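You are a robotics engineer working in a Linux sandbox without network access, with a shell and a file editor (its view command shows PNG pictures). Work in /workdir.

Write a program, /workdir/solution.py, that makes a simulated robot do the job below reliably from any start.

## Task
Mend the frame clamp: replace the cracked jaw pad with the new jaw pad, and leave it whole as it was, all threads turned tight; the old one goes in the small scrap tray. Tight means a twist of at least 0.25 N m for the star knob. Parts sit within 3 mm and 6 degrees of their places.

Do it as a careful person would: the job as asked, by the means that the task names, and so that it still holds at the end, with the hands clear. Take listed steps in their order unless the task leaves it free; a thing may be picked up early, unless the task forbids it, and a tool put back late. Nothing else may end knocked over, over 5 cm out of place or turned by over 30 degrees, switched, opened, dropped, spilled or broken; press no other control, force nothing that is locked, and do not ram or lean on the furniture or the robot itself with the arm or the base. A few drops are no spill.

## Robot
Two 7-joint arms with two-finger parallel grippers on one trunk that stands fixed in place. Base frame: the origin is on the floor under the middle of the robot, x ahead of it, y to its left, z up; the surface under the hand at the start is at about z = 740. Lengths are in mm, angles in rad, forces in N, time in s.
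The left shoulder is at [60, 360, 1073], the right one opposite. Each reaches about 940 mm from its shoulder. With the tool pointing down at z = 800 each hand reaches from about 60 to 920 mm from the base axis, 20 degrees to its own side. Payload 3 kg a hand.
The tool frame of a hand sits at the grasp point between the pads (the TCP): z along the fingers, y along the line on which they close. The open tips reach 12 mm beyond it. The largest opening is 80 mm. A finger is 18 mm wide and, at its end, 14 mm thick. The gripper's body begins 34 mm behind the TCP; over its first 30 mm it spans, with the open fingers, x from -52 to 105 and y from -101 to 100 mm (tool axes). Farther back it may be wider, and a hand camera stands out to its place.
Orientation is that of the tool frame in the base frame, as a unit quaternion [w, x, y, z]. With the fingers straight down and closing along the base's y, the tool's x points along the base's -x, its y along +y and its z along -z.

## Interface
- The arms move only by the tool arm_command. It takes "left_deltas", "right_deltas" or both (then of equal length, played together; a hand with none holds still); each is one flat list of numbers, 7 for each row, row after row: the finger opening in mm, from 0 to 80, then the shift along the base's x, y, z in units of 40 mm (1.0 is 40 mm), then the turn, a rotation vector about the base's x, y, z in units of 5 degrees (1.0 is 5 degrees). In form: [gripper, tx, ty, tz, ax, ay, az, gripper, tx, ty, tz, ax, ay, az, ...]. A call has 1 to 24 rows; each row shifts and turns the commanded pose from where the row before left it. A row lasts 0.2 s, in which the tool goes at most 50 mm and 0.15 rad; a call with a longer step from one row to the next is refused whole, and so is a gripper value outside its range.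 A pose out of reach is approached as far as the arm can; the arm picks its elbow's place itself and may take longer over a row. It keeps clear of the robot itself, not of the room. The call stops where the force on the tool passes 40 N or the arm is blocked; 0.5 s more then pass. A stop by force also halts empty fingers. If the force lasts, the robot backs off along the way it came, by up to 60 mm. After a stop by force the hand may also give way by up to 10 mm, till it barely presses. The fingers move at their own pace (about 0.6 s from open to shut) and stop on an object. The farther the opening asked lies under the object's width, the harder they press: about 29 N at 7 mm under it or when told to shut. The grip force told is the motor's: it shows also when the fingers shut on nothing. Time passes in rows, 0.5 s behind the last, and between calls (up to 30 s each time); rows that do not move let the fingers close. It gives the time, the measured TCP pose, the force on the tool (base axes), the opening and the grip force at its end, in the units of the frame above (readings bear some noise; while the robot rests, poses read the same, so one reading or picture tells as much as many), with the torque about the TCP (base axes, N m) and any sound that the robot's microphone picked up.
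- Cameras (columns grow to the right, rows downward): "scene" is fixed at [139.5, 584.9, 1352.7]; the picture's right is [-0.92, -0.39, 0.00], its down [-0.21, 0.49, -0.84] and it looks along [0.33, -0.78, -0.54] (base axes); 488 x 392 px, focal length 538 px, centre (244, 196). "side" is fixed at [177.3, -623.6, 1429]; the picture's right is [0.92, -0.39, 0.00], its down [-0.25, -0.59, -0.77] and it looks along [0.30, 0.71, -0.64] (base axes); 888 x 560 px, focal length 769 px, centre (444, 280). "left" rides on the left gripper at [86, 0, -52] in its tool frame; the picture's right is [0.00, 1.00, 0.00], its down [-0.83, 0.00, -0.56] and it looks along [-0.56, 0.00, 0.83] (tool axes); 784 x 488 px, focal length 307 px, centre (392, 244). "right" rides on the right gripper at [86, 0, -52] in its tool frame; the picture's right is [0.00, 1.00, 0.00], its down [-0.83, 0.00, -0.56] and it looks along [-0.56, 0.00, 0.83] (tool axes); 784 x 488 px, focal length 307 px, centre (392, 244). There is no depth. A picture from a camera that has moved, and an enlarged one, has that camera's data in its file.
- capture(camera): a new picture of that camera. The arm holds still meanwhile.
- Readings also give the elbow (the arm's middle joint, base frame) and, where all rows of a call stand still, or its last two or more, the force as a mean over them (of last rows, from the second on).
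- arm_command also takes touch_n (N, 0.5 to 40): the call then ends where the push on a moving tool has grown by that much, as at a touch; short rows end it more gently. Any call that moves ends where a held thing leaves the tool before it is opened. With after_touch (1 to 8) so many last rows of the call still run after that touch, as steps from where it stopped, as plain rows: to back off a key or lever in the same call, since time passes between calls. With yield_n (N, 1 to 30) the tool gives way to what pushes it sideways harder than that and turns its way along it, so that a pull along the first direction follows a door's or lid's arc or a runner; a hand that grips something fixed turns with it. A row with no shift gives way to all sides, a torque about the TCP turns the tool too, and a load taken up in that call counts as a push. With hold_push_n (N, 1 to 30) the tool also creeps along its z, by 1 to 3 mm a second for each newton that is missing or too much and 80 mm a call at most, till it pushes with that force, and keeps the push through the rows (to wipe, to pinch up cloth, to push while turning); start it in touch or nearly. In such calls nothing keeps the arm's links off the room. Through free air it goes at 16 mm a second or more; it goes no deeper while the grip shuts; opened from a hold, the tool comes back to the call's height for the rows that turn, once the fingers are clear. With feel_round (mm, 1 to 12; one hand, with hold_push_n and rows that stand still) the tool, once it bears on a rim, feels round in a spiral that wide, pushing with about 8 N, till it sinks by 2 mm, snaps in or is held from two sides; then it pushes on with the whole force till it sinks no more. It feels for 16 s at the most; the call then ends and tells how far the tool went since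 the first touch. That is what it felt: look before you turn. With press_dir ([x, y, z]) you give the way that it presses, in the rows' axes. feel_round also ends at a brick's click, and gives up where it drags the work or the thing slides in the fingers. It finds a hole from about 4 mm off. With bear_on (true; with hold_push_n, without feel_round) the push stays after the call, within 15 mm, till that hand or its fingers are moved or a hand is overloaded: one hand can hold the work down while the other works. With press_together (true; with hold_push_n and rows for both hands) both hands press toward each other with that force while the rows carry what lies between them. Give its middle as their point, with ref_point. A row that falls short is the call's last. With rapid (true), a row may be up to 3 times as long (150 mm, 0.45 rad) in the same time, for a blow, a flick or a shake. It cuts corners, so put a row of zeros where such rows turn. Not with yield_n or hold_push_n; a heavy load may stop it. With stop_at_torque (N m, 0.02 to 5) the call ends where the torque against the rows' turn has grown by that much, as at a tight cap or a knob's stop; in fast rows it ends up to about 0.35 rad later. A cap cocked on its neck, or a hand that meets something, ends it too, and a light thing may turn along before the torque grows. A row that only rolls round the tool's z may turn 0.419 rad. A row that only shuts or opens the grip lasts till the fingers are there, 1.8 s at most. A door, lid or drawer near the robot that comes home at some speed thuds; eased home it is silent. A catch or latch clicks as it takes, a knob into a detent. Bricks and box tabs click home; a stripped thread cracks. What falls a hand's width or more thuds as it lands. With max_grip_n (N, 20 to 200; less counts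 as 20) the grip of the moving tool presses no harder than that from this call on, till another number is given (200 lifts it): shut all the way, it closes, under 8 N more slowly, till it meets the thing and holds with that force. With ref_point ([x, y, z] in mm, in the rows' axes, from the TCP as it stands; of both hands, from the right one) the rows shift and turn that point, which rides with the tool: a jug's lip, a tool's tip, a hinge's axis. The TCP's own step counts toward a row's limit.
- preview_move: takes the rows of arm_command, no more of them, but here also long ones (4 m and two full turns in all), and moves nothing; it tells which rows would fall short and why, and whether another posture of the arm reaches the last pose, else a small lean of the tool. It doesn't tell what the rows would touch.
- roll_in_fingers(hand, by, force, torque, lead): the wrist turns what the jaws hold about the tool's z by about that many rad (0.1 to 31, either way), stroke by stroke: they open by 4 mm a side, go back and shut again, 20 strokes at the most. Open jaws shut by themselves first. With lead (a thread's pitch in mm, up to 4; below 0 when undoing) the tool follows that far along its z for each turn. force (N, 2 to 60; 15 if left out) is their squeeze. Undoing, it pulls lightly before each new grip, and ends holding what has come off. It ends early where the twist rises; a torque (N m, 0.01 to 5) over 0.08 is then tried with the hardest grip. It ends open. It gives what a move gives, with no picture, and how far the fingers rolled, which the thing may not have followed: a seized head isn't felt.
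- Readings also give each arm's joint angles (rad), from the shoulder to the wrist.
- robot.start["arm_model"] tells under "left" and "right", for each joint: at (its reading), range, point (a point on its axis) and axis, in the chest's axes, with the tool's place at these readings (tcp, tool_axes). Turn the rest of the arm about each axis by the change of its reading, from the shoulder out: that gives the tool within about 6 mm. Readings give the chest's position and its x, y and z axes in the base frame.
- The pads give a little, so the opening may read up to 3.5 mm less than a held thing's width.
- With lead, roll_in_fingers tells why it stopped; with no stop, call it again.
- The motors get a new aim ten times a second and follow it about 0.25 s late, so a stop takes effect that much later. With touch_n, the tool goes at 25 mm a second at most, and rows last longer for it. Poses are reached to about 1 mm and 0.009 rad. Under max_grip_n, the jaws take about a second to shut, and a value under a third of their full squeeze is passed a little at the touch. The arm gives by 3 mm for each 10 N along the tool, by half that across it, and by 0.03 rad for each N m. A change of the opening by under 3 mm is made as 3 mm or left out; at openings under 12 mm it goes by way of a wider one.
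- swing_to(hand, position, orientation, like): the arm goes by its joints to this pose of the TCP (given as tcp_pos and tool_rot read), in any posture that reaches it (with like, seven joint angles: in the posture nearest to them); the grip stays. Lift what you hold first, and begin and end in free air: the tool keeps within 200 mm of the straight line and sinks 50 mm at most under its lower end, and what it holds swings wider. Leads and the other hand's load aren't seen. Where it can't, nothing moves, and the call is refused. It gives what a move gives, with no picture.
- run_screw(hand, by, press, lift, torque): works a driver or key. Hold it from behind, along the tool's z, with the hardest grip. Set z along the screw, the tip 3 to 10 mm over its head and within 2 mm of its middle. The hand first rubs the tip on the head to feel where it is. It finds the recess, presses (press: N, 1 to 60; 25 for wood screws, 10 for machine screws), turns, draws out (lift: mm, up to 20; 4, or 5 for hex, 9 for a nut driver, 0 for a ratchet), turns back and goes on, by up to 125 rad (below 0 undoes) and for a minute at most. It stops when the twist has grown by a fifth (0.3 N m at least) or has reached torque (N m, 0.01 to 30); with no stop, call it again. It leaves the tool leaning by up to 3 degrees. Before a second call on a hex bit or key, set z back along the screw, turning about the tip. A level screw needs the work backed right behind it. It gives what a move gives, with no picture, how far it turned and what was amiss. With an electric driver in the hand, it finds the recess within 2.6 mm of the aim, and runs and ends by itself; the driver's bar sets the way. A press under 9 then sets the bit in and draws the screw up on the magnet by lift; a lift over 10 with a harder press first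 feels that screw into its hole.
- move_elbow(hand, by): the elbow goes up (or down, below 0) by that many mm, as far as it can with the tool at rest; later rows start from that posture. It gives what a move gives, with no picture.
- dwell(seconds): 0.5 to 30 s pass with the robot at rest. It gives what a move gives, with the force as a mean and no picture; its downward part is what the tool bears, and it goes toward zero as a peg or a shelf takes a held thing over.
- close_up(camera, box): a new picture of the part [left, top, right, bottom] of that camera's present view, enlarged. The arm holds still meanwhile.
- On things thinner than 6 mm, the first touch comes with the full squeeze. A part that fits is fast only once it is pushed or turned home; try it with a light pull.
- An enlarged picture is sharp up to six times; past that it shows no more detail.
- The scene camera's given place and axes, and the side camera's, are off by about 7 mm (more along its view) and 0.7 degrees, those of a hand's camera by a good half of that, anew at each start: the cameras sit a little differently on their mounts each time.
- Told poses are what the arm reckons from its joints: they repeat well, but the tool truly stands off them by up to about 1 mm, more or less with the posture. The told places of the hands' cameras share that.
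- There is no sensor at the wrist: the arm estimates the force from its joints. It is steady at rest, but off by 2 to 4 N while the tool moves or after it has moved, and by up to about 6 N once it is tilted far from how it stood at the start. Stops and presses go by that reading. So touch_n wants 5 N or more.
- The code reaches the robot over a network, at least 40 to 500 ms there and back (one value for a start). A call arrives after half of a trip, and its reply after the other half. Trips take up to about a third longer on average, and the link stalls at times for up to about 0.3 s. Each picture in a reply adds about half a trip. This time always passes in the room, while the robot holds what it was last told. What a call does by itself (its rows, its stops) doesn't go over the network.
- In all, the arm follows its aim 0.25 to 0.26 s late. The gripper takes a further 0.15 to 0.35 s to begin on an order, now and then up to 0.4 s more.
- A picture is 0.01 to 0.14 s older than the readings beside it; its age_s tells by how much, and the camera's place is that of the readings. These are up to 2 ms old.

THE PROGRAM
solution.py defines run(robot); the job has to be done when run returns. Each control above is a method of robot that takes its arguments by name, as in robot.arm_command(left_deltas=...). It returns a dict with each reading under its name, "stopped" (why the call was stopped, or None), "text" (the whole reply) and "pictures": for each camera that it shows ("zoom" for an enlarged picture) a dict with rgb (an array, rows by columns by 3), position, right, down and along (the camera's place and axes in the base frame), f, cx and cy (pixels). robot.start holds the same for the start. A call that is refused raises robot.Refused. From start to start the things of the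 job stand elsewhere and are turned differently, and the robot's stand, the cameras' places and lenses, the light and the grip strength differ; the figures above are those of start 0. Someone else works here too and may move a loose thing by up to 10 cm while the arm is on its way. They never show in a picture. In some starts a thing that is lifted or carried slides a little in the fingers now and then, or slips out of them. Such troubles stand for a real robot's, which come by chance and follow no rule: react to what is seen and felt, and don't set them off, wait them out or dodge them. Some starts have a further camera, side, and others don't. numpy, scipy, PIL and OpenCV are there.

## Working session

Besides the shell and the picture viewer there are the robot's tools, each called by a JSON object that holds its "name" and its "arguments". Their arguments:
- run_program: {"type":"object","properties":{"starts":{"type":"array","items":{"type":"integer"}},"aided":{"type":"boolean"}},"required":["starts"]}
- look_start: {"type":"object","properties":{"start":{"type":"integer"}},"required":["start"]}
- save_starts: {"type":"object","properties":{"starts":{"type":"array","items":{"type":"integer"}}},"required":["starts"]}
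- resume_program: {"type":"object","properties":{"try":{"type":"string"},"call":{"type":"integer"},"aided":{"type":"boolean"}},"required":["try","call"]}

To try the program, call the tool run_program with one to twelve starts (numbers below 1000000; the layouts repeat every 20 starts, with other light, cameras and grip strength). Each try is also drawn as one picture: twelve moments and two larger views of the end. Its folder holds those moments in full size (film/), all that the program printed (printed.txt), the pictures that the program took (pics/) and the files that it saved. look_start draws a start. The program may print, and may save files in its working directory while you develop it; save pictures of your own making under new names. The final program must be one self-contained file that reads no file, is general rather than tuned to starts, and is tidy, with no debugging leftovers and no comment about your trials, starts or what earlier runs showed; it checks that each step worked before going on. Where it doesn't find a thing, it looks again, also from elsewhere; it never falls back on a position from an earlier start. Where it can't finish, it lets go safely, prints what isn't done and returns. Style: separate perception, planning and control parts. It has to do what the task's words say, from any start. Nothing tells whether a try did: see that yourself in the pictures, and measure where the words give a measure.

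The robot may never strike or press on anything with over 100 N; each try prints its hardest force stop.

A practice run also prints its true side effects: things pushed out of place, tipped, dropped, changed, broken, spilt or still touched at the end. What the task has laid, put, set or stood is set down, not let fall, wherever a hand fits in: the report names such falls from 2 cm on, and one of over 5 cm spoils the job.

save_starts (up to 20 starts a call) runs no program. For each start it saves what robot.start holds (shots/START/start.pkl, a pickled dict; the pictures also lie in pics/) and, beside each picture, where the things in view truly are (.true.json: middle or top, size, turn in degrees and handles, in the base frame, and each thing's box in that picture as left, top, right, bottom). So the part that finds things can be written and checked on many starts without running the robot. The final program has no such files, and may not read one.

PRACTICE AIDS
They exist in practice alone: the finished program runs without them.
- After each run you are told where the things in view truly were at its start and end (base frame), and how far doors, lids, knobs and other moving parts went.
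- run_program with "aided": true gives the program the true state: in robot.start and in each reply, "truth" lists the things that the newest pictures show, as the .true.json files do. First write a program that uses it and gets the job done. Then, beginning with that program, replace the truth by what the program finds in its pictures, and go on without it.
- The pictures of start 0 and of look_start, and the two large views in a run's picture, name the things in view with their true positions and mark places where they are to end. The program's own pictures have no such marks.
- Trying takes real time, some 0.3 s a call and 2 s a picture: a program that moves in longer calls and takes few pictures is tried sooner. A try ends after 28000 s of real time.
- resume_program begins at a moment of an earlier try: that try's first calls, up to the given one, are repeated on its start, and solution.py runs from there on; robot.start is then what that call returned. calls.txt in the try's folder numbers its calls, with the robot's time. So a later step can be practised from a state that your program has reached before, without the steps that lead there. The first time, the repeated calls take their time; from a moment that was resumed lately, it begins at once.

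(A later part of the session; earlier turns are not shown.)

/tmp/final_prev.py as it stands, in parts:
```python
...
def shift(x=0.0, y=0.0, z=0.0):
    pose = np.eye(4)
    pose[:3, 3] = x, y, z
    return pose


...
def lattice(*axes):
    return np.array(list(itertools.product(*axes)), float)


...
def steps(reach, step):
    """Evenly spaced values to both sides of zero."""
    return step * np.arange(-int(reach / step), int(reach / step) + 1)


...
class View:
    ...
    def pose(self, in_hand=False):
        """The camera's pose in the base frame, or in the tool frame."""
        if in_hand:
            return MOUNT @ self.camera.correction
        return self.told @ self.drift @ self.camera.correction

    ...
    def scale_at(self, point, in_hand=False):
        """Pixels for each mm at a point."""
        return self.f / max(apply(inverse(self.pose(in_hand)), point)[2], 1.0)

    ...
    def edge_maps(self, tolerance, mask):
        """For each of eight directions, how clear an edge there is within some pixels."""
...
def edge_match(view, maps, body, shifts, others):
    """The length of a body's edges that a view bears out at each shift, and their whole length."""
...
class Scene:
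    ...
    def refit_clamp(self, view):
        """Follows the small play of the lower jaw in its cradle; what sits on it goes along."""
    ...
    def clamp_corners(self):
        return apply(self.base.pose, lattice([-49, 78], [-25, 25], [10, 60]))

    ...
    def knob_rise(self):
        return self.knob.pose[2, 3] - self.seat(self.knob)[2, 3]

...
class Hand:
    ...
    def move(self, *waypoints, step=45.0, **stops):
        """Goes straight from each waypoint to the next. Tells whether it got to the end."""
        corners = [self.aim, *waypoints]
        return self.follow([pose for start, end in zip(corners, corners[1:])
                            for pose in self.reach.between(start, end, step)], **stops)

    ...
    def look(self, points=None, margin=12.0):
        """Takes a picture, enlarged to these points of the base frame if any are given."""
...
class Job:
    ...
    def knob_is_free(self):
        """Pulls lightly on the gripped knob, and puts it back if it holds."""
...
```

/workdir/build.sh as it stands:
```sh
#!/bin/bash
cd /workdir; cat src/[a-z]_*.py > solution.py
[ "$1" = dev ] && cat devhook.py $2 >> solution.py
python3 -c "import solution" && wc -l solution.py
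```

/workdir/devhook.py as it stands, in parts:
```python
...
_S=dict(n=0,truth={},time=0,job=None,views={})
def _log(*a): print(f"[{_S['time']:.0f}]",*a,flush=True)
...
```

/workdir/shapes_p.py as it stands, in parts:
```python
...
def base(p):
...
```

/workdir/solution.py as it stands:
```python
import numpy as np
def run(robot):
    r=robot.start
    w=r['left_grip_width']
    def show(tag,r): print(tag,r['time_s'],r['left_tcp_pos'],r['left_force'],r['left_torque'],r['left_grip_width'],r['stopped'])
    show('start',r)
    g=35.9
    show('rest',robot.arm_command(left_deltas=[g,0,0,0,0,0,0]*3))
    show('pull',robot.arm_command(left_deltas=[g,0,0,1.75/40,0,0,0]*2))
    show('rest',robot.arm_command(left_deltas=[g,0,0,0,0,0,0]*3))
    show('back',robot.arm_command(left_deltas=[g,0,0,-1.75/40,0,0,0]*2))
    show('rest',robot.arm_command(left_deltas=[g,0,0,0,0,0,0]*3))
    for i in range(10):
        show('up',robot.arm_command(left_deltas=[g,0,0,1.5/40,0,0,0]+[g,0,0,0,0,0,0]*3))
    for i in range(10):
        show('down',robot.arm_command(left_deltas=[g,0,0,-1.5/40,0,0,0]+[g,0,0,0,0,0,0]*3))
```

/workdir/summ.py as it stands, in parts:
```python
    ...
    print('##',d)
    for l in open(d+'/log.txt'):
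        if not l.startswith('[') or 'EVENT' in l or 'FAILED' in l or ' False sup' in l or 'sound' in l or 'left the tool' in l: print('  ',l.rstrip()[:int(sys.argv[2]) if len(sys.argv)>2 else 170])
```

```bash
cd /workdir && ls -d runs/*/ | sed 's/_.*//' | uniq -c | paste - - - - - -; for f in $(find runs -name log.txt | sort); do echo "$f: $(grep 'free ' $f | sed 's/.*free //; s/ F \[.* \([-0-9.]*\) *\]/ \1/' | tr '\n' ';')"; done | sed 's#runs/##; s#/log.txt##' | cut -c1-220 | tail -66
```

```text
      1 runs/002	      1 runs/003	      1 runs/004	      1 runs/005	      1 runs/006	      1 runs/007
      1 runs/008	      1 runs/009	     12 runs/010	      4 runs/011	      4 runs/012	      1 runs/013
      1 runs/014	      1 runs/015	     12 runs/016	      1 runs/017	      1 runs/018	      1 runs/019
      1 runs/020	      1 runs/021	     12 runs/022	     10 runs/023	      1 runs/024	      1 runs/025
      1 runs/026	      8 runs/027	      1 runs/028	      1 runs/029	      1 runs/030	      8 runs/031
      1 runs/032	      1 runs/033	      1 runs/034	      1 runs/035	      1 runs/036	      1 runs/037
      1 runs/038	      1 runs/039	      8 runs/040	      1 runs/041	     12 runs/042	      1 runs/043
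011_start1: 
011_start10: 
011_start2: 
011_start4: 
012_start1: False z 849.0 -2.6;False z 850.3 -2.2;False z 851.0 -1.4;True z 855.4 0.3;
012_start10: False z 847.9 -1.8;False z 849.0 -1.6;False z 850.0 -1.6;True z 854.3 -0.9;False z 848.7 0.5;
012_start2: False z 849.1 -2.7;False z 850.2 -1.4;False z 851.1 ;True z 855.7 -2.6;
012_start4: False z 849.0 -0.7;False z 850.2 ;False z 851.2 -3.7;True z 855.9 -0.8;
016_start0: False z 849.7 -1.3;False z 850.3 -2.1;False z 851.7 -1.6;True z 855.5 -1.6;
016_start11: False z 849.0 ;False z 849.4 ;False z 851.3 -1.3;True z 855.6 0.7;False z 849.6 1.6;
016_start12: False z 848.2 -5.5;False z 850.0 -3.2;False z 850.5 -5.5;True z 854.9 -1.3;False z 848.9 0.6;
016_start13: False z 849.0 -0.5;False z 850.4 -1.4;False z 850.4 -3.2;True z 855.7 0.2;False z 849.5 2.1;
016_start14: False z 849.2 -2.5;False z 849.9 -2.9;False z 851.3 -0.8;True z 855.9 -1.7;
016_start15: False z 849.1 -1.2;False z 849.4 -0.3;False z 850.0 -1.4;True z 855.5 -1.4;False z 849.4 3.1;
016_start3: False z 849.6 -2.5;False z 850.8 -1.8;False z 851.6 -2.3;True z 855.5 -1.1;False z 850.4 1.2;
016_start5: False z 849.3 -0.8;False z 850.2 -1.4;False z 851.6 -0.7;True z 855.8 -0.7;False z 849.1 2.9;
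016_start6: False z 849.3 ;False z 849.9 -4.7;False z 850.9 -2.9;True z 855.5 -2.1;False z 851.6 0.3;
016_start7: False z 849.3 -1.4;False z 849.6 -3.5;False z 851.2 -3.2;True z 856.3 -0.8;
016_start8: False z 848.9 -1.1;False z 849.7 -4.1;False z 850.1 -5.1;True z 854.7 -1.1;False z 849.8 1.1;
016_start9: False z 849.3 -0.9;False z 850.2 -0.7;False z 851.3 -0.4;True z 855.0 -0.1;False z 849.7 1.8;
022_start0: False z 850.0 -1.6;False z 850.1 -7.1;False z 851.7 -3.1;True z 856.4 -0.5;False z 849.8 -0.2;
022_start1: 
022_start14: False z 849.2 -1.5;False z 849.6 -3.5;False z 851.0 -1.2;True z 855.4 -0.8;False z 849.8 -0.3;
022_start16: 
022_start17: 
022_start18: False z 849.5 -1.9;False z 850.6 -2.2;False z 851.3 -3.2;True z 856.0 -1.3;False z 849.2 1.2;
022_start19: False z 849.2 0.2;False z 850.5 -1.7;False z 851.6 -0.5;True z 855.7 ;False z 849.5 2.7;
022_start2: 
022_start3: 
022_start4: 
022_start7: False z 849.5 0.4;False z 850.1 ;False z 851.1 -0.8;True z 855.5 0.6;False z 849.0 1.6;
022_start8: 
023_start1: False z 848.2 -4.1;False z 849.2 -1.9;False z 850.8 -1.6;True z 854.8 -0.2;False z 848.4 0.6;
023_start14: False z 848.9 -2.5;False z 849.9 -0.2;False z 850.5 -1.9;True z 855.4 -0.9;False z 849.0 0.9;
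023_start16: False z 849.2 -3.2;False z 850.2 -1.9;False z 850.7 -1.3;True z 855.4 -0.1;False z 849.0 -0.4;
023_start17: False z 848.6 -6.6;False z 850.2 -0.9;False z 850.3 -0.2;True z 855.4 -0.2;False z 849.7 2.5;
023_start18: False z 849.1 -1.1;False z 849.8 -2.8;False z 851.0 -0.9;True z 855.7 -2.6;False z 850.0 -0.1;
023_start19: False z 849.3 -1.4;False z 850.3 -3.4;False z 852.3 -0.8;True z 855.7 1.1;False z 850.1 3.1;
023_start2: False z 849.3 -4.8;False z 850.4 ;False z 851.2 -2.9;True z 856.2 -2.6;False z 849.4 0.7;
023_start3: False z 849.2 -1.1;False z 850.3 -1.4;False z 851.1 ;True z 855.5 -0.8;False z 850.1 ;
023_start4: False z 849.0 0.1;False z 850.3 -4.4;False z 851.3 -3.6;True z 856.0 -2.9;False z 850.1 2.6;
023_start8: False z 849.0 -0.9;False z 849.8 -1.9;False z 850.3 -1.4;True z 855.2 -0.9;False z 848.4 2.5;
027_start20: False z 850.3 -4.1;False z 851.8 -1.5;False z 852.2 0.8;True z 856.7 0.7;False z 850.0 ;
027_start21: False z 849.2 -1.2;False z 849.8 -1.4;False z 851.7 -0.9;True z 855.6 0.5;False z 850.8 4.4;
027_start22: False z 849.2 -2.4;False z 850.5 -0.1;False z 851.3 -1.6;True z 855.6 -1.5;
027_start23: False z 849.5 -1.5;False z 850.2 ;False z 850.5 -5.1;True z 855.4 -0.8;
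027_start24: False z 849.5 ;False z 850.6 -3.3;False z 851.5 -0.9;True z 856.1 -0.8;False z 852.5 ;
027_start25: False z 849.5 -1.2;False z 849.6 -3.1;False z 851.1 -0.7;True z 855.7 -1.3;False z 849.2 2.1;
027_start26: False z 849.8 -2.9;False z 850.6 0.5;False z 851.2 -0.5;True z 855.8 0.4;
027_start27: False z 849.2 -1.3;False z 849.8 -2.4;False z 850.5 -2.5;True z 855.2 -2.5;False z 849.8 -0.2;
031_start22: False z 849.2 -1.9;False z 849.8 -1.9;False z 850.7 -2.4;True z 855.5 -2.4;
031_start23: False z 849.0 -4.1;False z 849.9 -3.5;False z 850.4 -1.6;True z 855.7 -1.6;
031_start24: False z 849.9 -1.5;False z 850.9 -2.3;False z 851.4 -1.1;True z 856.1 -0.6;True z 854.4 0.5;False z 849.9 ;
031_start26: False z 849.7 -2.5;False z 849.8 -4.4;False z 851.5 -1.5;True z 856.3 -0.8;False z 849.4 2.9;
031_start28: False z 849.5 -2.2;False z 850.5 -2.6;False z 851.3 -2.5;True z 855.9 -2.2;
031_start29: False z 848.7 -0.9;False z 850.0 -0.9;False z 850.3 ;False z 851.8 -2.5;True z 856.0 -1.4;
031_start30: False z 849.0 -2.4;False z 849.9 ;False z 850.6 -1.3;True z 855.1 -1.8;False z 848.9 -1.3;
031_start31: False z 849.4 0.7;False z 850.0 -2.1;False z 850.5 ;True z 855.2 -0.2;False z 850.2 1.2;
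040_start22: False z 849.4 -1.1;False z 850.1 -0.9;False z 851.5 ;True z 855.8 0.2;False z 849.8 1.7;
040_start23: False z 849.8 -3.4;False z 850.3 -3.2;False z 851.4 -3.9;True z 855.7 -3.1;False z 850.1 2.8;
040_start28: False z 849.7 -2.4;False z 850.3 -3.5;False z 851.5 -3.6;True z 856.0 -2.6;False z 849.1 0.4;
040_start29: False z 850.0 -1.7;False z 851.2 ;False z 851.4 -0.4;True z 856.1 -1.4;False z 849.8 0.6;
040_start31: False z 848.7 -1.7;False z 850.4 -2.5;False z 851.2 -1.1;True z 856.0 -0.2;False z 848.9 -0.8;
040_start32: False z 848.9 ;False z 850.1 -4.6;False z 851.4 -4.8;True z 856.6 -0.8;
040_start33: False z 849.8 -2.5;False z 850.2 -2.7;False z 851.3 -2.1;True z 856.6 -1.5;False z 849.6 2.4;
040_start34: False z 849.7 -0.8;False z 850.9 -2.3;False z 851.1 -1.6;True z 856.1 ;False z 849.4 0.7;
```

```bash
cd /workdir && cat src/d_percep.py | sed -n 1,330p
```

```text
# ============================================================ perception

FAINT_EDGE = 7.0
EDGE_SPREAD = 0.8

# How far a fit may move something: along x, y, z (mm), then about them (degrees).
MOUNT_SLACK = (3, 3, 3, 0.6, 0.6, 0.6)
ARM_SLACK = (0.3, 0.3, 0.3, 0.04, 0.04, 0.04)


class Body:
    """A shape at a pose in the base frame, or in the tool frame if it rides with the hand."""

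    def __init__(self, shape, pose=None, in_hand=False):
        self.shape, self.pose, self.in_hand = shape, pose, in_hand

    @property
    def middle(self):
        return apply(self.pose, self.shape.middle)

    @property
    def points(self):
        return apply(self.pose, self.shape.points)


class Camera:
    """Where a hand's camera sits relative to its told place, and how the board looks to it."""

    def __init__(self):
        self.correction = np.eye(4)
        self.wood = np.array([5.0, 0.2, 0.27])


class View:
    """A picture of a hand's camera, with the fingers' opening at that moment."""

    def __init__(self, picture, camera, opening):
        self.rgb = picture["rgb"]
        self.size = np.array(self.rgb.shape[1::-1])
        self.f, self.centre = picture["f"], np.array([picture["cx"], picture["cy"]]) - 0.5
        axes = np.stack([picture[k] for k in ("right", "down", "along")], 1)
        self.told = shift(*picture["position"])
        self.told[:3, :3] = Rotation.from_matrix(axes).as_matrix()
        self.camera, self.opening, self.tool = camera, opening, self.told @ inverse(MOUNT)
        self.fingers = [Body(FINGER, spin @ shift(y=opening / 2), True) for spin in spins(180)]
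        self.drift = np.eye(4)
        self.grain = max(0.8, 0.45 * self.f / HAND_FOCAL)
        self.image = cv2.GaussianBlur(np.sqrt(self.rgb.astype(np.float32) + 4) * 16, (0, 0), 0.8)

    def pose(self, in_hand=False):
        """The camera's pose in the base frame, or in the tool frame."""
        if in_hand:
            return MOUNT @ self.camera.correction
        return self.told @ self.drift @ self.camera.correction

    def seen(self, body):
        """A body's pose in the camera's frame."""
        return inverse(self.pose(body.in_hand)) @ body.pose

    def pixels(self, points):
        return self.centre + self.f * points[..., :2] / np.maximum(points[..., 2:], 1.0)

    def shows(self, pixels, margin=3):
        return np.all((pixels > margin) & (pixels < self.size - 1 - margin), axis=-1)

    def on_level(self, pixel, z):
        """The point at height z that a pixel shows."""
        pose = self.pose()
        ray = pose[:3, :3] @ np.append((np.asarray(pixel) - self.centre) / self.f, 1.0)
        return pose[:3, 3] + ray * (z - pose[2, 3]) / min(ray[2], -0.05)

    def project(self, points):
        return self.pixels(apply(inverse(self.pose()), points))

    def scale_at(self, point, in_hand=False):
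        """Pixels for each mm at a point."""
        return self.f / max(apply(inverse(self.pose(in_hand)), point)[2], 1.0)

    def silhouette(self, bodies):
        mask = np.zeros(self.rgb.shape[:2], np.uint8)
        triangles = covering(self, bodies)
        in_front = triangles[triangles[:, :, 2].min(1) > 5]
        for corners in self.pixels(in_front).round().astype(np.int32):
            cv2.fillConvexPoly(mask, corners, 1)
        return mask.astype(bool)

    @cached_property
    def tints(self):
        """For each pixel: log brightness, log of red over green, log of green over blue."""
        smooth = cv2.GaussianBlur(self.rgb.astype(np.float32), (0, 0), self.grain)
        red, green, blue = np.moveaxis(np.log(smooth + 8), 2, 0)
        return np.stack([green, red - green, green - blue], 2)

    @cached_property
    def slopes(self):
        """Products of the picture's gradients, and how clear an edge each pixel lies on."""
        smooth = cv2.GaussianBlur(self.image, (0, 0), 0.6 * self.grain)
        gx, gy = (cv2.Sobel(smooth, cv2.CV_32F, *order) * float(self.grain / 3)
                  for order in ((1, 0), (0, 1)))
        xx, xy, yy = dot(gx, gx), dot(gx, gy), dot(gy, gy)
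        return xx, xy, yy, (xx + yy) / (xx + yy + (1.5 * FAINT_EDGE) ** 2)

    def edge_maps(self, tolerance, mask):
        """For each of eight directions, how clear an edge there is within some pixels."""
        xx, xy, yy, clarity = self.slopes
        disc = cv2.getStructuringElement(cv2.MORPH_ELLIPSE, (2 * int(tolerance / 2) + 1,) * 2)
        maps = []
        for angle in np.arange(8) * np.pi / 8:
            c, s = float(np.cos(angle)), float(np.sin(angle))
            share = (c * c * xx + 2 * c * s * xy + s * s * yy) / (xx + yy + 1e-3)
            nearby = cv2.dilate(mask * clarity * share ** 4, disc)
            maps.append(cv2.GaussianBlur(nearby, (0, 0), tolerance / 2))
        return np.stack(maps)


def covering(view, bodies):
    """The triangles of these bodies that face the camera, in its frame."""
    triangles = np.concatenate([np.zeros((0, 3, 3))]
                               + [apply(view.seen(body), body.shape.triangles) for body in bodies])
    a, b, c = triangles.transpose(1, 0, 2)
    return triangles[dot(np.cross(b - a, c - a), a) < 0]


def hidden(points, triangles, clear=1.2):
    """Which points lie behind one of the triangles, all in the camera's frame."""
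    a, b, c = triangles.transpose(1, 0, 2)
    normals = np.cross(b - a, c - a)
    inside = (points @ np.cross(a, b).T <= 0) & (points @ np.cross(b, c).T <= 0)
    inside &= points @ np.cross(c, a).T <= 0
    i, k = np.nonzero(inside)
    share = dot(a[k], normals[k]) / np.minimum(dot(points[i], normals[k]), -1e-9)
    behind = (share > 0) & ((1 - share) * np.linalg.norm(points[i], axis=1) > clear)
    return np.bincount(i[behind], minlength=len(points)) > 0


def visible_edges(view, body, others):
    """The edge points of a body that a view shows among the others, in the camera's frame.

    Gives the points, their directions, and the weight of each: the length
    that it stands for, halved where it is no outline.
    """
    pose = view.seen(body)
    edges = body.shape.edges
    sight = inverse(pose)[:3, 3] - edges[:, :3]
    front_a, front_b = dot(edges[:, 6:9], sight) > 0, dot(edges[:, 9:12], sight) > 0
    outline = front_a != front_b
    keep = outline | (front_a & (edges[:, 14] > 0))
    edges, sight, outline = edges[keep], unit(sight[keep]), outline[keep]
    along, radius = edges[:, 3:6], edges[:, 13:14]
    middle = unit(edges[:, 6:9] + edges[:, 9:12])
    across = np.cross(along, sight)
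    length = edges[:, 12] * np.linalg.norm(across, axis=1)
    across = unit(across) * np.sign(dot(across, middle))[:, None]
    axis = edges[:, :3] - radius * middle / np.maximum(dot(middle, edges[:, 6:9]), 0.5)[:, None]
    points = apply(pose, axis + radius * np.where(outline[:, None], across, middle))
    keep = (points[:, 2] > 10) & view.shows(view.pixels(points)) & (length > 0.05)
    if len(body.shape.triangles):
        keep[keep] = ~hidden(apply(pose, edges[keep, :3]), covering(view, [body]), 2.5)
        others = [other for other in others if other is not body]
        keep[keep] = ~hidden(points[keep], covering(view, others + view.fingers))
    return points[keep], along[keep] @ pose[:3, :3].T, (length * np.where(outline, 1.0, 0.5))[keep]


def image_normals(view, points, along):
    tangent = unit(view.pixels(points + 0.1 * along) - view.pixels(points))
    return np.stack([-tangent[:, 1], tangent[:, 0]], 1)


def edge_match(view, maps, body, shifts, others):
    """The length of a body's edges that a view bears out at each shift, and their whole length."""
    points, along, weight = visible_edges(view, body, others)
    normals = image_normals(view, points, along)
    direction = np.round(np.arctan2(normals[:, 1], normals[:, 0]) * 8 / np.pi).astype(int) % 8
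    pixels = view.pixels(points + (shifts @ view.pose(body.in_hand)[:3, :3])[:, None])
    u, v = np.moveaxis(np.clip(pixels.round().astype(int), 0, view.size - 1), 2, 0)
    return maps[direction, v, u] @ weight, weight.sum()


def sweep(views, body, poses, shifts, tolerance, others=(), masks=None):
    """Tries a body at each pose with each shift. Gives (score, pose) for each pose, best first.

    Edges count within `tolerance` mm and, if masks are given, only within those.
    """
    middle = apply(poses[0], body.shape.middle)
    maps = [view.edge_maps(tolerance * view.scale_at(middle, body.in_hand), mask)
            for view, mask in zip(views, masks or itertools.repeat(True))]
    others, results = [other for other in others if other is not body], []
    for pose in poses:
        tried = Body(body.shape, pose, body.in_hand)
        matched, lengths = zip(*(edge_match(view, edges, tried, shifts, others)
                                 for view, edges in zip(views, maps)))
        scores = sum(matched) / max(sum(lengths), 25.0)
        results.append((scores.max(), shift(*shifts[scores.argmax()]) @ pose))
    return sorted(results, key=lambda result: -result[0])


def find_edges(view, points, along, reach):
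    """Looks across each model edge for an edge in the picture, up to `reach` mm away.

    Gives the normal of the plane through the camera and the edge that was
    found, and how clear that edge is (0 to 1).
    """
    pixels, normal = view.pixels(points), image_normals(view, points, along)
    tangent = np.stack([normal[:, 1], -normal[:, 0]], 1)
    span = np.maximum(reach * view.f / points[:, 2], 1.5)[:, None]
    pitch = view.grain / 2
    half = int(np.ceil(span.max() / pitch)) + 3
    offsets = np.arange(-half, half + 1) * pitch
    line = pixels[:, None] + offsets[None, :, None] * normal[:, None]
    lines = [line + side * view.grain * tangent[:, None] for side in (-2, -1, 0, 1, 2)]
    profile = sum(cv2.remap(view.image, line.astype(np.float32), None, cv2.INTER_LINEAR,
                            borderMode=cv2.BORDER_REPLICATE) for line in lines) / len(lines)
    change = np.linalg.norm(profile[:, 4:] - profile[:, :-4], axis=2)
    before, here, after = change[:, :-2], change[:, 1:-1], change[:, 2:]
    offsets = offsets[3:-3]
    peak = (here >= before) & (here > after) & (np.abs(offsets) <= span)
    appeal = peak * here / (here + 3 * FAINT_EDGE) * np.exp(-0.7 * (offsets / span) ** 2)
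    rows, best = np.arange(len(points)), appeal.argmax(1)
    before, here, after = before[rows, best], here[rows, best], after[rows, best]
    bend = np.maximum(2 * here - before - after, 1e-3)
    offset = offsets[best] + pitch * 0.5 * (after - before) / bend
    clarity = (appeal[rows, best] > 0) * here ** 2 / (here ** 2 + FAINT_EDGE ** 2)
    found = pixels + np.clip(offset, -span[:, 0], span[:, 0])[:, None] * normal - view.centre
    return unit(np.column_stack([normal, -dot(found, normal) / view.f])), clarity


Sight = namedtuple("Sight", "view body points planes weight clarity")


def sight_edges(view, body, others, reach):
    """Pairs points on a body's edges (in its own frame) with the picture's edges near them."""
    points, along, weight = visible_edges(view, body, others)
    planes, clarity = find_edges(view, points, along, reach) if len(points) else (points, weight)
    return Sight(view, body, apply(inverse(view.seen(body)), points), planes, weight, clarity)


def motion_rows(planes, points, frame):
    """How the distances of points from planes change as a frame that carries them moves."""
    axes, levers = frame[:3, :3], points - frame[:3, 3]
    return np.hstack([planes @ axes, np.cross(levers, planes) @ axes])


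def fit(views, slacks, others=(), reaches=(2.5, 1.5, 0.9, 0.6), gauges=()):
    """Moves each body in `slacks` until its edges lie on those in the pictures.

    `gauges` are views of the fingers; with them the camera's mount is fitted too.
    Gives each body's support: the share of its visible edges that the pictures confirm.
    """
    unknowns = dict(slacks)
    if gauges:
        unknowns[gauges[0].camera] = MOUNT_SLACK
    if len(views) > 1:
        unknowns.update({view: ARM_SLACK for view in views})
    column = {owner: 6 * i for i, owner in enumerate(unknowns)}
    sigma = np.concatenate([[*slack[:3], *np.radians(slack[3:])] for slack in unknowns.values()])
    stiffness, travelled = 1 / np.maximum(sigma, 1e-5) ** 2, np.zeros(len(sigma))
    pairs = [(view, body) for view in views for body in slacks]
    pairs += [(view, Body(finger_marks(view.opening), np.eye(4), True)) for view in gauges]
    everything = list(dict.fromkeys([*slacks, *others]))
    for reach in reaches:
        sights = [sight_edges(view, body, everything, reach) for view, body in pairs]
        for _ in range(4):
            normal, pull = np.diag(stiffness), -stiffness * travelled
            for view, body, local, planes, weight, clarity in sights:
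                points = apply(view.seen(body), local)
                miss = dot(planes, points)
                rows = np.zeros((len(points), len(sigma)))
                frame = inverse(view.pose(body.in_hand)) @ shift(*body.middle)
                by_camera = -motion_rows(planes, points, np.eye(4))
                for owner, change in ((body, motion_rows(planes, points, frame)),
                                      (view.camera, by_camera),
                                      (None if body.in_hand else view, by_camera)):
                    if owner in column:
                        rows[:, column[owner]:column[owner] + 6] = change
                trust = weight * clarity / (1 + (miss / (0.35 * reach)) ** 2) / EDGE_SPREAD ** 2
                normal += rows.T @ (rows * trust[:, None])
                pull -= rows.T @ (trust * miss)
            step = np.linalg.solve(normal, pull)
            travelled += step
            for owner, first in column.items():
                motion = shift(*step[first:first + 3]) @ rotation(step[first + 3:first + 6])
                if isinstance(owner, Body):
                    owner.pose = about(owner.middle, motion) @ owner.pose
                elif isinstance(owner, View):
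                    owner.drift = owner.drift @ motion
                else:
                    owner.correction = owner.correction @ motion
    supports = {body: support([sight for sight in sights if sight.body is body]) for body in slacks}
    if gauges:
        supports[gauges[0].camera] = support(sights[-len(gauges):])
    return supports


def support(sights):
    confirmed = 0.0
    for view, body, local, planes, weight, clarity in sights:
        points = apply(view.seen(body), local)
        close = np.abs(dot(planes, points)) < np.maximum(0.4, 0.8 * points[:, 2] / view.f)
        confirmed += np.sum(weight * clarity * close)
    return confirmed / max(sum(sight.weight.sum() for sight in sights), 25.0)


def calibrate_on_fingers(gauges):
    """Finds the camera's mount from views of the fingers. Gives the support."""
    view, camera = gauges[-1], gauges[-1].camera
    camera.correction = np.eye(4)
    marks = Body(finger_marks(view.opening), in_hand=True)
    shifts = lattice(steps(12, 0.7), steps(12, 0.7), steps(18.5, 1.3)) @ MOUNT[:3, :3].T
    _, pose = sweep([view], marks, [np.eye(4)], shifts, 0.7)[0]
    camera.correction = inverse(MOUNT) @ inverse(pose) @ MOUNT
    return fit([], {}, reaches=(1.5, 1.2, 0.8, 0.5), gauges=gauges)[camera]
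```

```bash
cd /workdir && sed -n 1,260p src/f_plan.py
```

```text
# ============================================================== planning

class Reach:
    """Which tool poses one arm takes with ease, and how it goes between them."""

    SPAN = 797.0
    WRIST_PLAY = 140.0

    def __init__(self, side):
        self.sign = 1 if side == "left" else -1
        self.shoulder = np.array([60.0, 360.0 * self.sign, 1073.0])

    def easy_yaw(self, points):
        """The tool's yaw at which the wrist is in the middle of its play."""
        out = points - self.shoulder
        return np.degrees(np.arctan2(out[..., 1], out[..., 0])) - 44 * self.sign

    def wrist_turn(self, tools):
        yaw = np.arctan2(-tools[..., 1, 0] - tools[..., 0, 1], tools[..., 1, 1] - tools[..., 0, 0])
        return wrap(np.degrees(yaw) - self.easy_yaw(tools[..., :3, 3]))

    def yaw(self, tools):
        return self.easy_yaw(tools[..., :3, 3]) + self.wrist_turn(tools)

    def span(self, tools):
        """How far the wrist is from the shoulder."""
        return np.linalg.norm(tools[..., :3, 3] - 210 * tools[..., :3, 2] - self.shoulder, axis=-1)

    def drawn_in(self, tool):
        """The pose, moved level toward the shoulder until it is well within reach."""
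        while self.span(tool) > self.SPAN - 40:
            tool = shift(*5 * unit((self.shoulder - tool[:3, 3])[:2])) @ tool
        return tool

    def strain(self, tools, max_tilt=50.0):
        """How awkward each tool pose is; infinite if the arm can't take it."""
        tilt = np.degrees(np.arccos(np.clip(-tools[..., 2, 2], -1, 1)))
        wrist = np.abs(self.wrist_turn(tools))
        possible = (self.span(tools) < self.SPAN) & (wrist < self.WRIST_PLAY) & (tilt < max_tilt)
        return np.where(possible, (wrist / 100) ** 2 + tilt / 8, np.inf)

    def between(self, start, end, step):
        """Poses along a straight line, with the wrist turning the way that it can."""
        first, last = self.yaw(start), self.yaw(end)
        upright = turn("z", -first) @ start
        tilt = rotation_vector(turn("z", -last) @ end @ inverse(upright))
        way = end[:3, 3] - start[:3, 3]
        angle = np.hypot(last - first, np.degrees(np.linalg.norm(tilt)))
        count = int(np.ceil(max(np.linalg.norm(way) / step, angle / 8.0, 1)))
        poses = []
        for share in np.arange(1, count + 1) / count:
            pose = turn("z", first + share * (last - first)) @ rotation(share * tilt) @ upright
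            pose[:3, 3] = start[:3, 3] + share * way
            poses.append(pose)
        return poses

    def facing(self, twist):
        """The level pose, high over the board, in which this hand meets the other one."""
        return shift(490, 0, 980) @ turn("x", -90 * self.sign) @ turn("z", twist * self.sign) @ DOWN

    def before_facing(self):
        return shift(490, 130 * self.sign, 1000) @ turn("z", -20 * self.sign) @ DOWN


class Relief:
    """How high things stand on the bench. Whatever is well off the board counts as tall."""

    def __init__(self, scene, *without, with_whole_clamp=False):
        x, y, _ = np.moveaxis(grid_points(0), 2, 0)
        beside = np.maximum(y - y[scene.board].max(), y[scene.board].min() - y) - 60
        behind = 3 * (x - x[scene.board].max() - 25)
        ground = np.where(scene.board, scene.level, scene.level - BOARD_THICKNESS)
        ground += np.maximum(np.clip(beside, 0, 120), np.clip(behind, 0, 280))
        ground += PEG_HEIGHT * scene.pegs()
        bodies = [Body(CRADLE, scene.base.pose)] + scene.bodies(*without)
        if with_whole_clamp:
            bodies.append(Body(WHOLE_CLAMP, scene.base.pose))
        triangles = np.concatenate([apply(body.pose, body.shape.triangles)
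                                    for body in bodies if not body.in_hand])
        tops = triangles[:, :, 2].max(1)
        things = np.zeros(ground.shape, np.float32)
        for index in np.argsort(tops):
            cv2.fillConvexPoly(things, cells(triangles[index]), float(tops[index]))
        self.taken = things > 0
        self.heights = cv2.dilate(np.maximum(ground, things), np.ones((3, 3), np.uint8))
        self.level = scene.level

    def clearance(self, tool, points):
        placed = apply(tool, points)
        return float(np.min(placed[:, 2] - on_grid(self.heights, placed)))

    def raised(self, tool, points):
        """The pose, raised until these points of the tool clear all things, also unseen ones."""
        room = min(self.clearance(tool, points), apply(tool, points)[:, 2].min() - self.level - 30)
        return shift(z=max(0.0, 9 - room)) @ tool

    def route(self, reach, start, end, points):
        """Waypoints on which these points of the tool pass over all things."""
        height = -np.inf
        for tool in reach.between(start, end, 8.0):
            needed = self.raised(tool, points)[2, 3]
            if needed > tool[2, 3]:
                height = max(height, needed)
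        return [at_height(pose, height) for pose in (start, end) if pose[2, 3] < height] + [end]


Grip = namedtuple("Grip", "tool pinch opening cost")
Goals = namedtuple("Goals", "kind poses costs relief max_tilt", defaults=[50.0])
Handover = namedtuple("Handover", "giving taking pinch cost")
Drag = namedtuple("Drag", "tool way cost")


def pinch_pose(pose, pinch, side, tilt=0.0, toward=-UP):
    """The tool pose that takes a part by a pinch, pointing as nearly as it can in a direction."""
    across = side * pose[:3, :3] @ np.asarray(pinch.axis, float)
    along = unit(toward - dot(toward, across) * across)
    tool = shift(*apply(pose, pinch.middle))
    tool[:3, :3] = np.column_stack([np.cross(across, along), across, along])
    return tool @ turn("y", tilt) @ shift(z=-pinch.rise)


def backed_off(tool, distance):
    """The pose drawn back upward, with each finger staying in its plane."""
    across = tool[:3, 1]
    return shift(*distance * unit(UP - across[2] * across)) @ tool


def fits_in_hand(shape, hold, pinch):
    """Whether a part at `hold` in the tool frame stays out of the fingers' way and the palm."""
    x, y, z = apply(hold, shape.points).T
    fouls_finger = (abs(x) < FINGER_WIDTH / 2) & (z < TIP) & (abs(y) > pinch.width / 2 + 2.5)
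    return not np.any(fouls_finger | (z < PALM + 3))


def possible_grips(design, pose, reach, relief):
    """The grips that an arm can take on a part at this pose without touching anything else."""
    for pinch, (room, squeeze_cost) in itertools.product(design.pinches, ((16, 0), (7, 2))):
        if abs(pose[2, :3] @ pinch.axis) > 0.75:
            continue
        points = hand_underside(pinch.width + room, pinch.width)
        for side, tilt in itertools.product((1, -1), (0, 10, -10, 20, -20, 32, -32, 45, -45)):
            tool = pinch_pose(pose, pinch, side, tilt)
            cost = float(reach.strain(tool)) + squeeze_cost + 2 * pinch.makeshift
            if not np.isfinite(cost):
                continue
            lift = max(0.0, 1.0 - relief.clearance(tool, points)) / -tool[2, 2]
            tool = tool @ shift(z=-lift)
            if (lift <= pinch.spare and relief.clearance(tool, points) > 0.5
                    and fits_in_hand(design.shape, inverse(tool) @ pose, pinch)):
                yield Grip(tool, pinch, pinch.width + room, cost + lift / 8 + abs(tool[2, 1]) * 6)


def has_grip(part, relief, reaches, way=(0, 0, 0)):
    """Whether one of the arms could take a part, if it lay that way off from where it does."""
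    pose = shift(*way) @ part.pose
    return any(any(possible_grips(part.design, pose, reach, relief)) for reach in reaches)


def plan_put(goals, reach, hold, pinch, start):
    """The easiest way to bring a part, held at `hold` in the tool frame, to one of its goals."""
    if goals.kind == "seat" and pinch.makeshift:
        return None
    tools, relief = goals.poses @ inverse(hold), goals.relief
    costs = goals.costs + reach.strain(tools, goals.max_tilt)
    costs += np.abs(reach.yaw(tools) - reach.yaw(start)) / 200
    order = np.argsort(costs)[:np.isfinite(costs).sum()]
    for room in (12, 6):
        points = hand_underside(pinch.width + room, pinch.width)
        corners = points[ConvexHull(points).vertices]
        lowest = (tools[order, 2, :3] @ corners.T).min(1) + tools[order, 2, 3]
        for index in order[lowest > relief.level - 0.8][:150]:
            if relief.clearance(tools[index], points) > -0.8:
                return Grip(tools[index], pinch, pinch.width + room, costs[index] + (12 - room) / 6)
    return None


def plan_handover(part, giver, taker, hold, pinch, start):
    """The best way for the other hand to take a part that is held upside down, or None."""
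    fingers, options = hand_underside(pinch.width + 12, pinch.width), []
    easy = [taker.facing(twist) for twist in range(0, 91, 15)]
    for other, side in itertools.product(part.design.pinches, (1, -1)):
        if abs(hold[2, :3] @ other.axis) > 0.5:
            continue
        opposite = pinch_pose(hold, other, side, toward=-UP)
        tilt = angle_between(opposite[:3, 2], -hold[:3, 2])
        if tilt > 50 or not fits_in_hand(part.shape, inverse(opposite) @ hold, other):
            continue
        gap = cdist(fingers, apply(opposite, hand_underside(other.width + 20, other.width))).min()
        for giving in map(giver.facing, range(0, 91, 30)):
            off = min(twist_between(giving @ opposite, taking) for taking in easy)
            if gap > 6 and off < 25:
                cost = (off + tilt) / 8 + 20 / gap + 2 * other.makeshift
                options.append(Handover(giving, giving @ opposite, other, cost))
    return min(options, key=lambda option: option.cost, default=None)


def plan_take(part, carry_on, start, reach, relief, failures):
    """The grip with which a part is best taken, given a plan for what follows, or None."""
    def times_failed(grip):
        return sum(gap_xy(grip.tool, tool) < 10 and abs(grip.tool[:3, 1] @ tool[:3, 1]) > 0.9
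                   for tool in failures)

    def effort(grip):
        turning = abs(reach.yaw(grip.tool) - reach.yaw(start))
        return grip.cost + 3 * times_failed(grip) + turning / 400

    best, chosen = np.inf, None
    grips = possible_grips(part.design, part.pose, reach, relief)
    for grip in sorted((grip for grip in grips if times_failed(grip) < 3), key=effort):
        if effort(grip) >= best:
            break
        then = carry_on(inverse(grip.tool) @ part.pose, grip.pinch, grip.tool)
        if then is not None and effort(grip) + then.cost < best:
            best = effort(grip) + then.cost
            chosen = grip._replace(cost=best)
    return chosen


def plan_drag(part, reach, relief):
    """How the shut fingertips can draw a part by its top to where there is more room, or None."""
    def along(way):
        return np.outer(np.linspace(0, 1, 16), way)

    def snags(way):
        return np.sum(on_grid(relief.heights, points + way) > points[:, 2] + 2)

    def cost(way):
        return (np.linalg.norm(way) / 40 - min(on_grid(room, top + way), 80) / 10
                - 8 * has_grip(part, relief, [reach], way))

    points, hand = part.points, hand_underside(0, 0)
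    top = points[points[:, 2] > points[:, 2].max() - 1.5].mean(0)
    room = distances(np.abs(relief.heights - relief.level - 2) < 4)
    ways = [length * spin[:3, 0] for length in (25, 50, 85, 130) for spin in spins(15)]
    ways = [way for way in ways if max(map(snags, along(way))) <= snags(0)]
    tools = [shift(*top) @ spin @ DOWN @ turn("y", tilt) @ shift(np.sign(tilt) * 9, 0, -TIP)
             for spin in spins(15) for tilt in (0, 20, -20, 35, -35, 48, -48)]
    tools = sorted((tool for tool in tools if relief.clearance(tool, hand) > 2), key=reach.strain)
    for way, tool in itertools.product(sorted(ways, key=cost), tools):
        path = np.array([shift(*place) @ tool for place in along(way)])
        strain = reach.strain(path).max()
        if strain < np.inf and all(relief.clearance(pose, hand) > 2 for pose in path):
            return Drag(tool, way, cost(way) + strain)
    return None


def can_drag(part, relief, reaches):
    return any(plan_drag(part, reach, relief) for reach in reaches)


def what_hems_in(scene, part, reaches):
    """The parts to be moved, in their order, before this one can be gripped or else dragged."""
    def can_move(group):
        return not set(group) & set(scene.to_move) and all(
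            has_grip(other, Relief(scene, *group[:index + 1]), reaches)
            for index, other in enumerate(group))

    others = [other for other in scene.parts[:0:-1] if other is not part]
    stacked = [other for other in others if scene.on_clamp(other)]
    loose = sorted(set(others) - set(stacked), key=lambda other: gap_xy(other.pose, part.pose))
```

```bash
cd /workdir && cat > exp1.py <<'EOF'


def _profile(sc,view,most):
    bodies=[sc.base,*filter(sc.is_fitted,sc.parts[:-1])]
    shifts=lattice(steps(1,.5),steps(1,.5),np.arange(most+2))
    maps=view.edge_maps(0.8*view.scale_at(sc.base.middle),True)
    m=[edge_match(view,maps,b,shifts,sc.bodies(b)) for b in bodies]
    tot=sum(x[1] for x in m); m=sum(x[0] for x in m)/tot
    return np.array([m[shifts[:,2]==z].max() for z in np.arange(most+2)]),tot
def _free(s):
    hand=s.hand; sc=s.scene; start=hand.aim; z0=hand.pose[2,3]; f0=hand.force[2]
    v=hand.look(sc.clamp_corners(),6); p,tot=_profile(sc,v,8); _log(f'PULL v{v.n} rise {sc.knob_rise() if s.held is None else -1:.2f} yaw {hand.reach.yaw(hand.aim):.0f} f0 {f0} len {tot:.0f}',p); sc.refit_clamp(v)
    for h in (4,6,8):
        hand.move(shift(z=h)@start,step=2)
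        v=hand.look(sc.clamp_corners(),6); p,tot=_profile(sc,v,8)
        t=[t for n,t in _S['truth'].items() if 'upper jaw' in n][0]
        _log(f'PULL v{v.n} h {h} dz {hand.pose[2,3]-z0:.1f} F {hand.force[2]} true {t["centre"]} t{t.get("tilt")} best {p.argmax()}',p)
    if p.argmax()<3.5:
        hand.move(shift(z=3.5)@start,step=2) if s.held is None else None
        return True
    hand.move(start,step=2); return False
Job.knob_is_free=_free
Job.comes_off=lambda s: s.scene.knob_rise()>5.5 and s.knob_is_free()
_lift=Job.lift
def _lift2(s,lead):
    sc=s.scene
    try: _lift(s,lead)
    finally:
        if lead or s.held is sc.knob:
            v=s.hand.look(sc.clamp_corners(),6); p,tot=_profile(sc,v,int(lead+SLIDE_ROOM)); _log(f'PULL lift v{v.n} {s.held.name} len {tot:.0f} F {s.hand.force} best {p.argmax()} {p[:5]} far {p[5:].max():.2f}')
Job.lift=_lift2
EOF
./build.sh dev exp1.py && tail -3 solution.py | cut -c1-100
```

```text
2414 solution.py
        if lead or s.held is sc.knob:
            v=s.hand.look(sc.clamp_corners(),6); p,tot=_profile(sc,v,int(lead+SLIDE_ROOM)); _log(f'P
Job.lift=_lift2
```

{"name": "run_program", "arguments": {"starts": [47,42,44,50], "aided": true}}

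```text
start 47: the program ran to its end; ended at 468 s after 304 calls; force stops 0; side effects: none; picture: runs/044_start47/film.png
truly, at the start (base frame, mm): new jaw pad middle [441.0, 174.0, 764.0], turned 139.0 degrees; clamp upper jaw middle [490.0, -17.0, 810.0], turned -90.0 degrees; thrust washer middle [490.0, -31.0, 822.0], turned -90.0 degrees; star knob middle [489.0, -31.0, 839.0], turned -90.0 degrees; cracked jaw pad middle [490.0, 20.0, 784.0], turned -90.0 degrees; clamp scrap top [520.0, -235.0, 753.0], turned -90.0 degrees; small scrap tray middle [520.0, -235.0, 763.0], turned -90.0 degrees; frame clamp leaflet middle [789.0, -5.0, 873.0], turned -88.0 degrees; clamp lower jaw middle [490.0, -53.0, 792.0], turned -90.0 degrees; frame clamp kit board middle [445.0, -30.0, 751.0], turned -90.0 degrees; green crew t-shirt middle [644.0, 509.0, 797.0], its own corners (two of the hem, then the upper outer ends) [[552.0, 545.0, 746.0], [591.0, 515.0, 745.0], [536.0, 420.0, 754.0], [555.0, 480.0, 745.0]], the middle of its top edge [682.0, 504.0, 841.0], 11% lying open; folded green t-shirt middle [674.0, -544.0, 769.0], turned -89.0 degrees; folded green t-shirt middle [691.0, -539.0, 749.0], turned -91.0 degrees; shirt basket middle [640.0, 510.0, 762.0], turned 90.0 degrees
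truly, at the end (base frame, mm): new jaw pad middle [490.0, 21.0, 784.0], turned 90.0 degrees; clamp upper jaw middle [489.0, -17.0, 810.0], turned -91.0 degrees; thrust washer middle [489.0, -31.0, 822.0], turned -90.0 degrees; star knob middle [489.0, -32.0, 839.0], turned -19.0 degrees; cracked jaw pad middle [521.0, -233.0, 768.0], turned -134.0 degrees; clamp scrap top [520.0, -235.0, 753.0], turned -90.0 degrees; green crew t-shirt middle [644.0, 509.0, 797.0], its own corners (two of the hem, then the upper outer ends) [[552.0, 545.0, 746.0], [591.0, 515.0, 745.0], [536.0, 420.0, 754.0], [555.0, 480.0, 745.0]], the middle of its top edge [682.0, 504.0, 841.0], 11% lying open; shirt basket middle [640.0, 510.0, 762.0], turned 90.0 degrees; folded green t-shirt middle [674.0, -544.0, 769.0], turned -89.0 degrees; folded green t-shirt middle [691.0, -539.0, 749.0], turned -91.0 degrees; small scrap tray middle [520.0, -235.0, 763.0], turned -90.0 degrees
The clamp is mended and the cracked pad is in the scrap tray.

start 42: the program ran to its end; ended at 494 s after 302 calls; force stops 0; side effects: none; picture: runs/044_start42/film.png
truly, at the start (base frame, mm): new jaw pad middle [497.0, 148.0, 764.0], turned 159.0 degrees; clamp upper jaw middle [590.0, -67.0, 810.0], turned -90.0 degrees; thrust washer middle [590.0, -81.0, 822.0], turned -90.0 degrees; star knob middle [589.0, -81.0, 839.0], turned -90.0 degrees; cracked jaw pad middle [590.0, -30.0, 784.0], turned -90.0 degrees; clamp scrap top [620.0, -285.0, 753.0], turned -90.0 degrees; small scrap tray middle [620.0, -285.0, 763.0], turned -90.0 degrees; clamp lower jaw middle [590.0, -103.0, 792.0], turned -90.0 degrees; frame clamp kit board middle [545.0, -80.0, 751.0], turned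 -90.0 degrees; folded green t-shirt middle [774.0, -594.0, 769.0], turned -89.0 degrees; frame clamp leaflet middle [882.0, -111.0, 873.0], turned -87.0 degrees; folded green t-shirt middle [791.0, -589.0, 749.0], turned -91.0 degrees
truly, at the end (base frame, mm): new jaw pad middle [591.0, -30.0, 784.0], turned 90.0 degrees; clamp upper jaw middle [591.0, -67.0, 810.0], turned -91.0 degrees; thrust washer middle [591.0, -82.0, 822.0], turned -92.0 degrees; star knob middle [590.0, -82.0, 839.0], turned -16.0 degrees; cracked jaw pad middle [619.0, -283.0, 768.0], turned -30.0 degrees; clamp scrap top [620.0, -285.0, 753.0], turned -90.0 degrees
The clamp is mended and the cracked pad is in the scrap tray.

start 44: the program ran to its end; ended at 509 s after 313 calls; force stops 0; side effects: none; picture: runs/044_start44/film.png
truly, at the start (base frame, mm): new jaw pad middle [475.0, 110.0, 764.0], turned 75.0 degrees; clamp upper jaw middle [540.0, 133.0, 810.0], turned -90.0 degrees; thrust washer middle [540.0, 119.0, 822.0], turned -90.0 degrees; star knob middle [539.0, 119.0, 839.0], turned -90.0 degrees; cracked jaw pad middle [540.0, 170.0, 784.0], turned -90.0 degrees; clamp scrap top [570.0, -85.0, 753.0], turned -90.0 degrees; small scrap tray middle [570.0, -85.0, 763.0], turned -90.0 degrees; folded green t-shirt middle [724.0, -394.0, 769.0], turned -89.0 degrees; frame clamp leaflet middle [813.0, 39.0, 873.0], turned -91.0 degrees; folded green t-shirt middle [741.0, -389.0, 749.0], turned -91.0 degrees; clamp lower jaw middle [540.0, 97.0, 792.0], turned -90.0 degrees; green crew t-shirt middle [694.0, 659.0, 797.0], its own corners (two of the hem, then the upper outer ends) [[603.0, 695.0, 746.0], [642.0, 665.0, 745.0],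 [587.0, 570.0, 754.0], [605.0, 630.0, 745.0]], the middle of its top edge [732.0, 654.0, 841.0], 11% lying open; frame clamp kit board middle [495.0, 120.0, 751.0], turned -90.0 degrees; shirt basket middle [690.0, 660.0, 762.0], turned 90.0 degrees
truly, at the end (base frame, mm): new jaw pad middle [541.0, 171.0, 784.0], turned 90.0 degrees; clamp upper jaw middle [540.0, 133.0, 810.0], turned -91.0 degrees; thrust washer middle [540.0, 119.0, 822.0], turned -90.0 degrees; star knob middle [541.0, 118.0, 839.0], turned 26.0 degrees; cracked jaw pad middle [568.0, -85.0, 768.0], turned -44.0 degrees; clamp scrap top [570.0, -85.0, 753.0], turned -90.0 degrees; green crew t-shirt middle [694.0, 659.0, 797.0], its own corners (two of the hem, then the upper outer ends) [[603.0, 695.0, 746.0], [642.0, 665.0, 745.0], [587.0, 570.0, 754.0], [605.0, 630.0, 745.0]], the middle of its top edge [732.0, 654.0, 841.0], 11% lying open
The clamp is mended and the cracked pad is in the scrap tray.

start 50: the program ran to its end; ended at 605 s after 350 calls; force stops 0; side effects: none; picture: runs/044_start50/film.png
truly, at the start (base frame, mm): new jaw pad middle [567.0, -7.0, 764.0], turned -36.0 degrees; clamp upper jaw middle [640.0, 33.0, 810.0], turned -90.0 degrees; thrust washer middle [640.0, 19.0, 822.0], turned -90.0 degrees; star knob middle [639.0, 19.0, 839.0], turned -90.0 degrees; cracked jaw pad middle [640.0, 70.0, 784.0], turned -90.0 degrees; clamp scrap top [670.0, -185.0, 753.0], turned -90.0 degrees; small scrap tray middle [670.0, -185.0, 763.0], turned -90.0 degrees; clamp lower jaw middle [640.0, -3.0, 792.0], turned -90.0 degrees; frame clamp kit board middle [595.0, 20.0, 751.0], turned -90.0 degrees
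truly, at the end (base frame, mm): new jaw pad middle [640.0, 71.0, 784.0], turned -90.0 degrees; clamp upper jaw middle [640.0, 33.0, 810.0], turned -91.0 degrees; thrust washer middle [640.0, 19.0, 822.0], turned -89.0 degrees; star knob middle [640.0, 18.0, 839.0], turned 1.0 degrees; cracked jaw pad middle [669.0, -184.0, 768.0], turned -44.0 degrees; clamp scrap top [670.0, -185.0, 753.0], turned -90.0 degrees
Trying again: the thrust washer did not come up freely.
The clamp is mended and the cracked pad is in the scrap tray.
```

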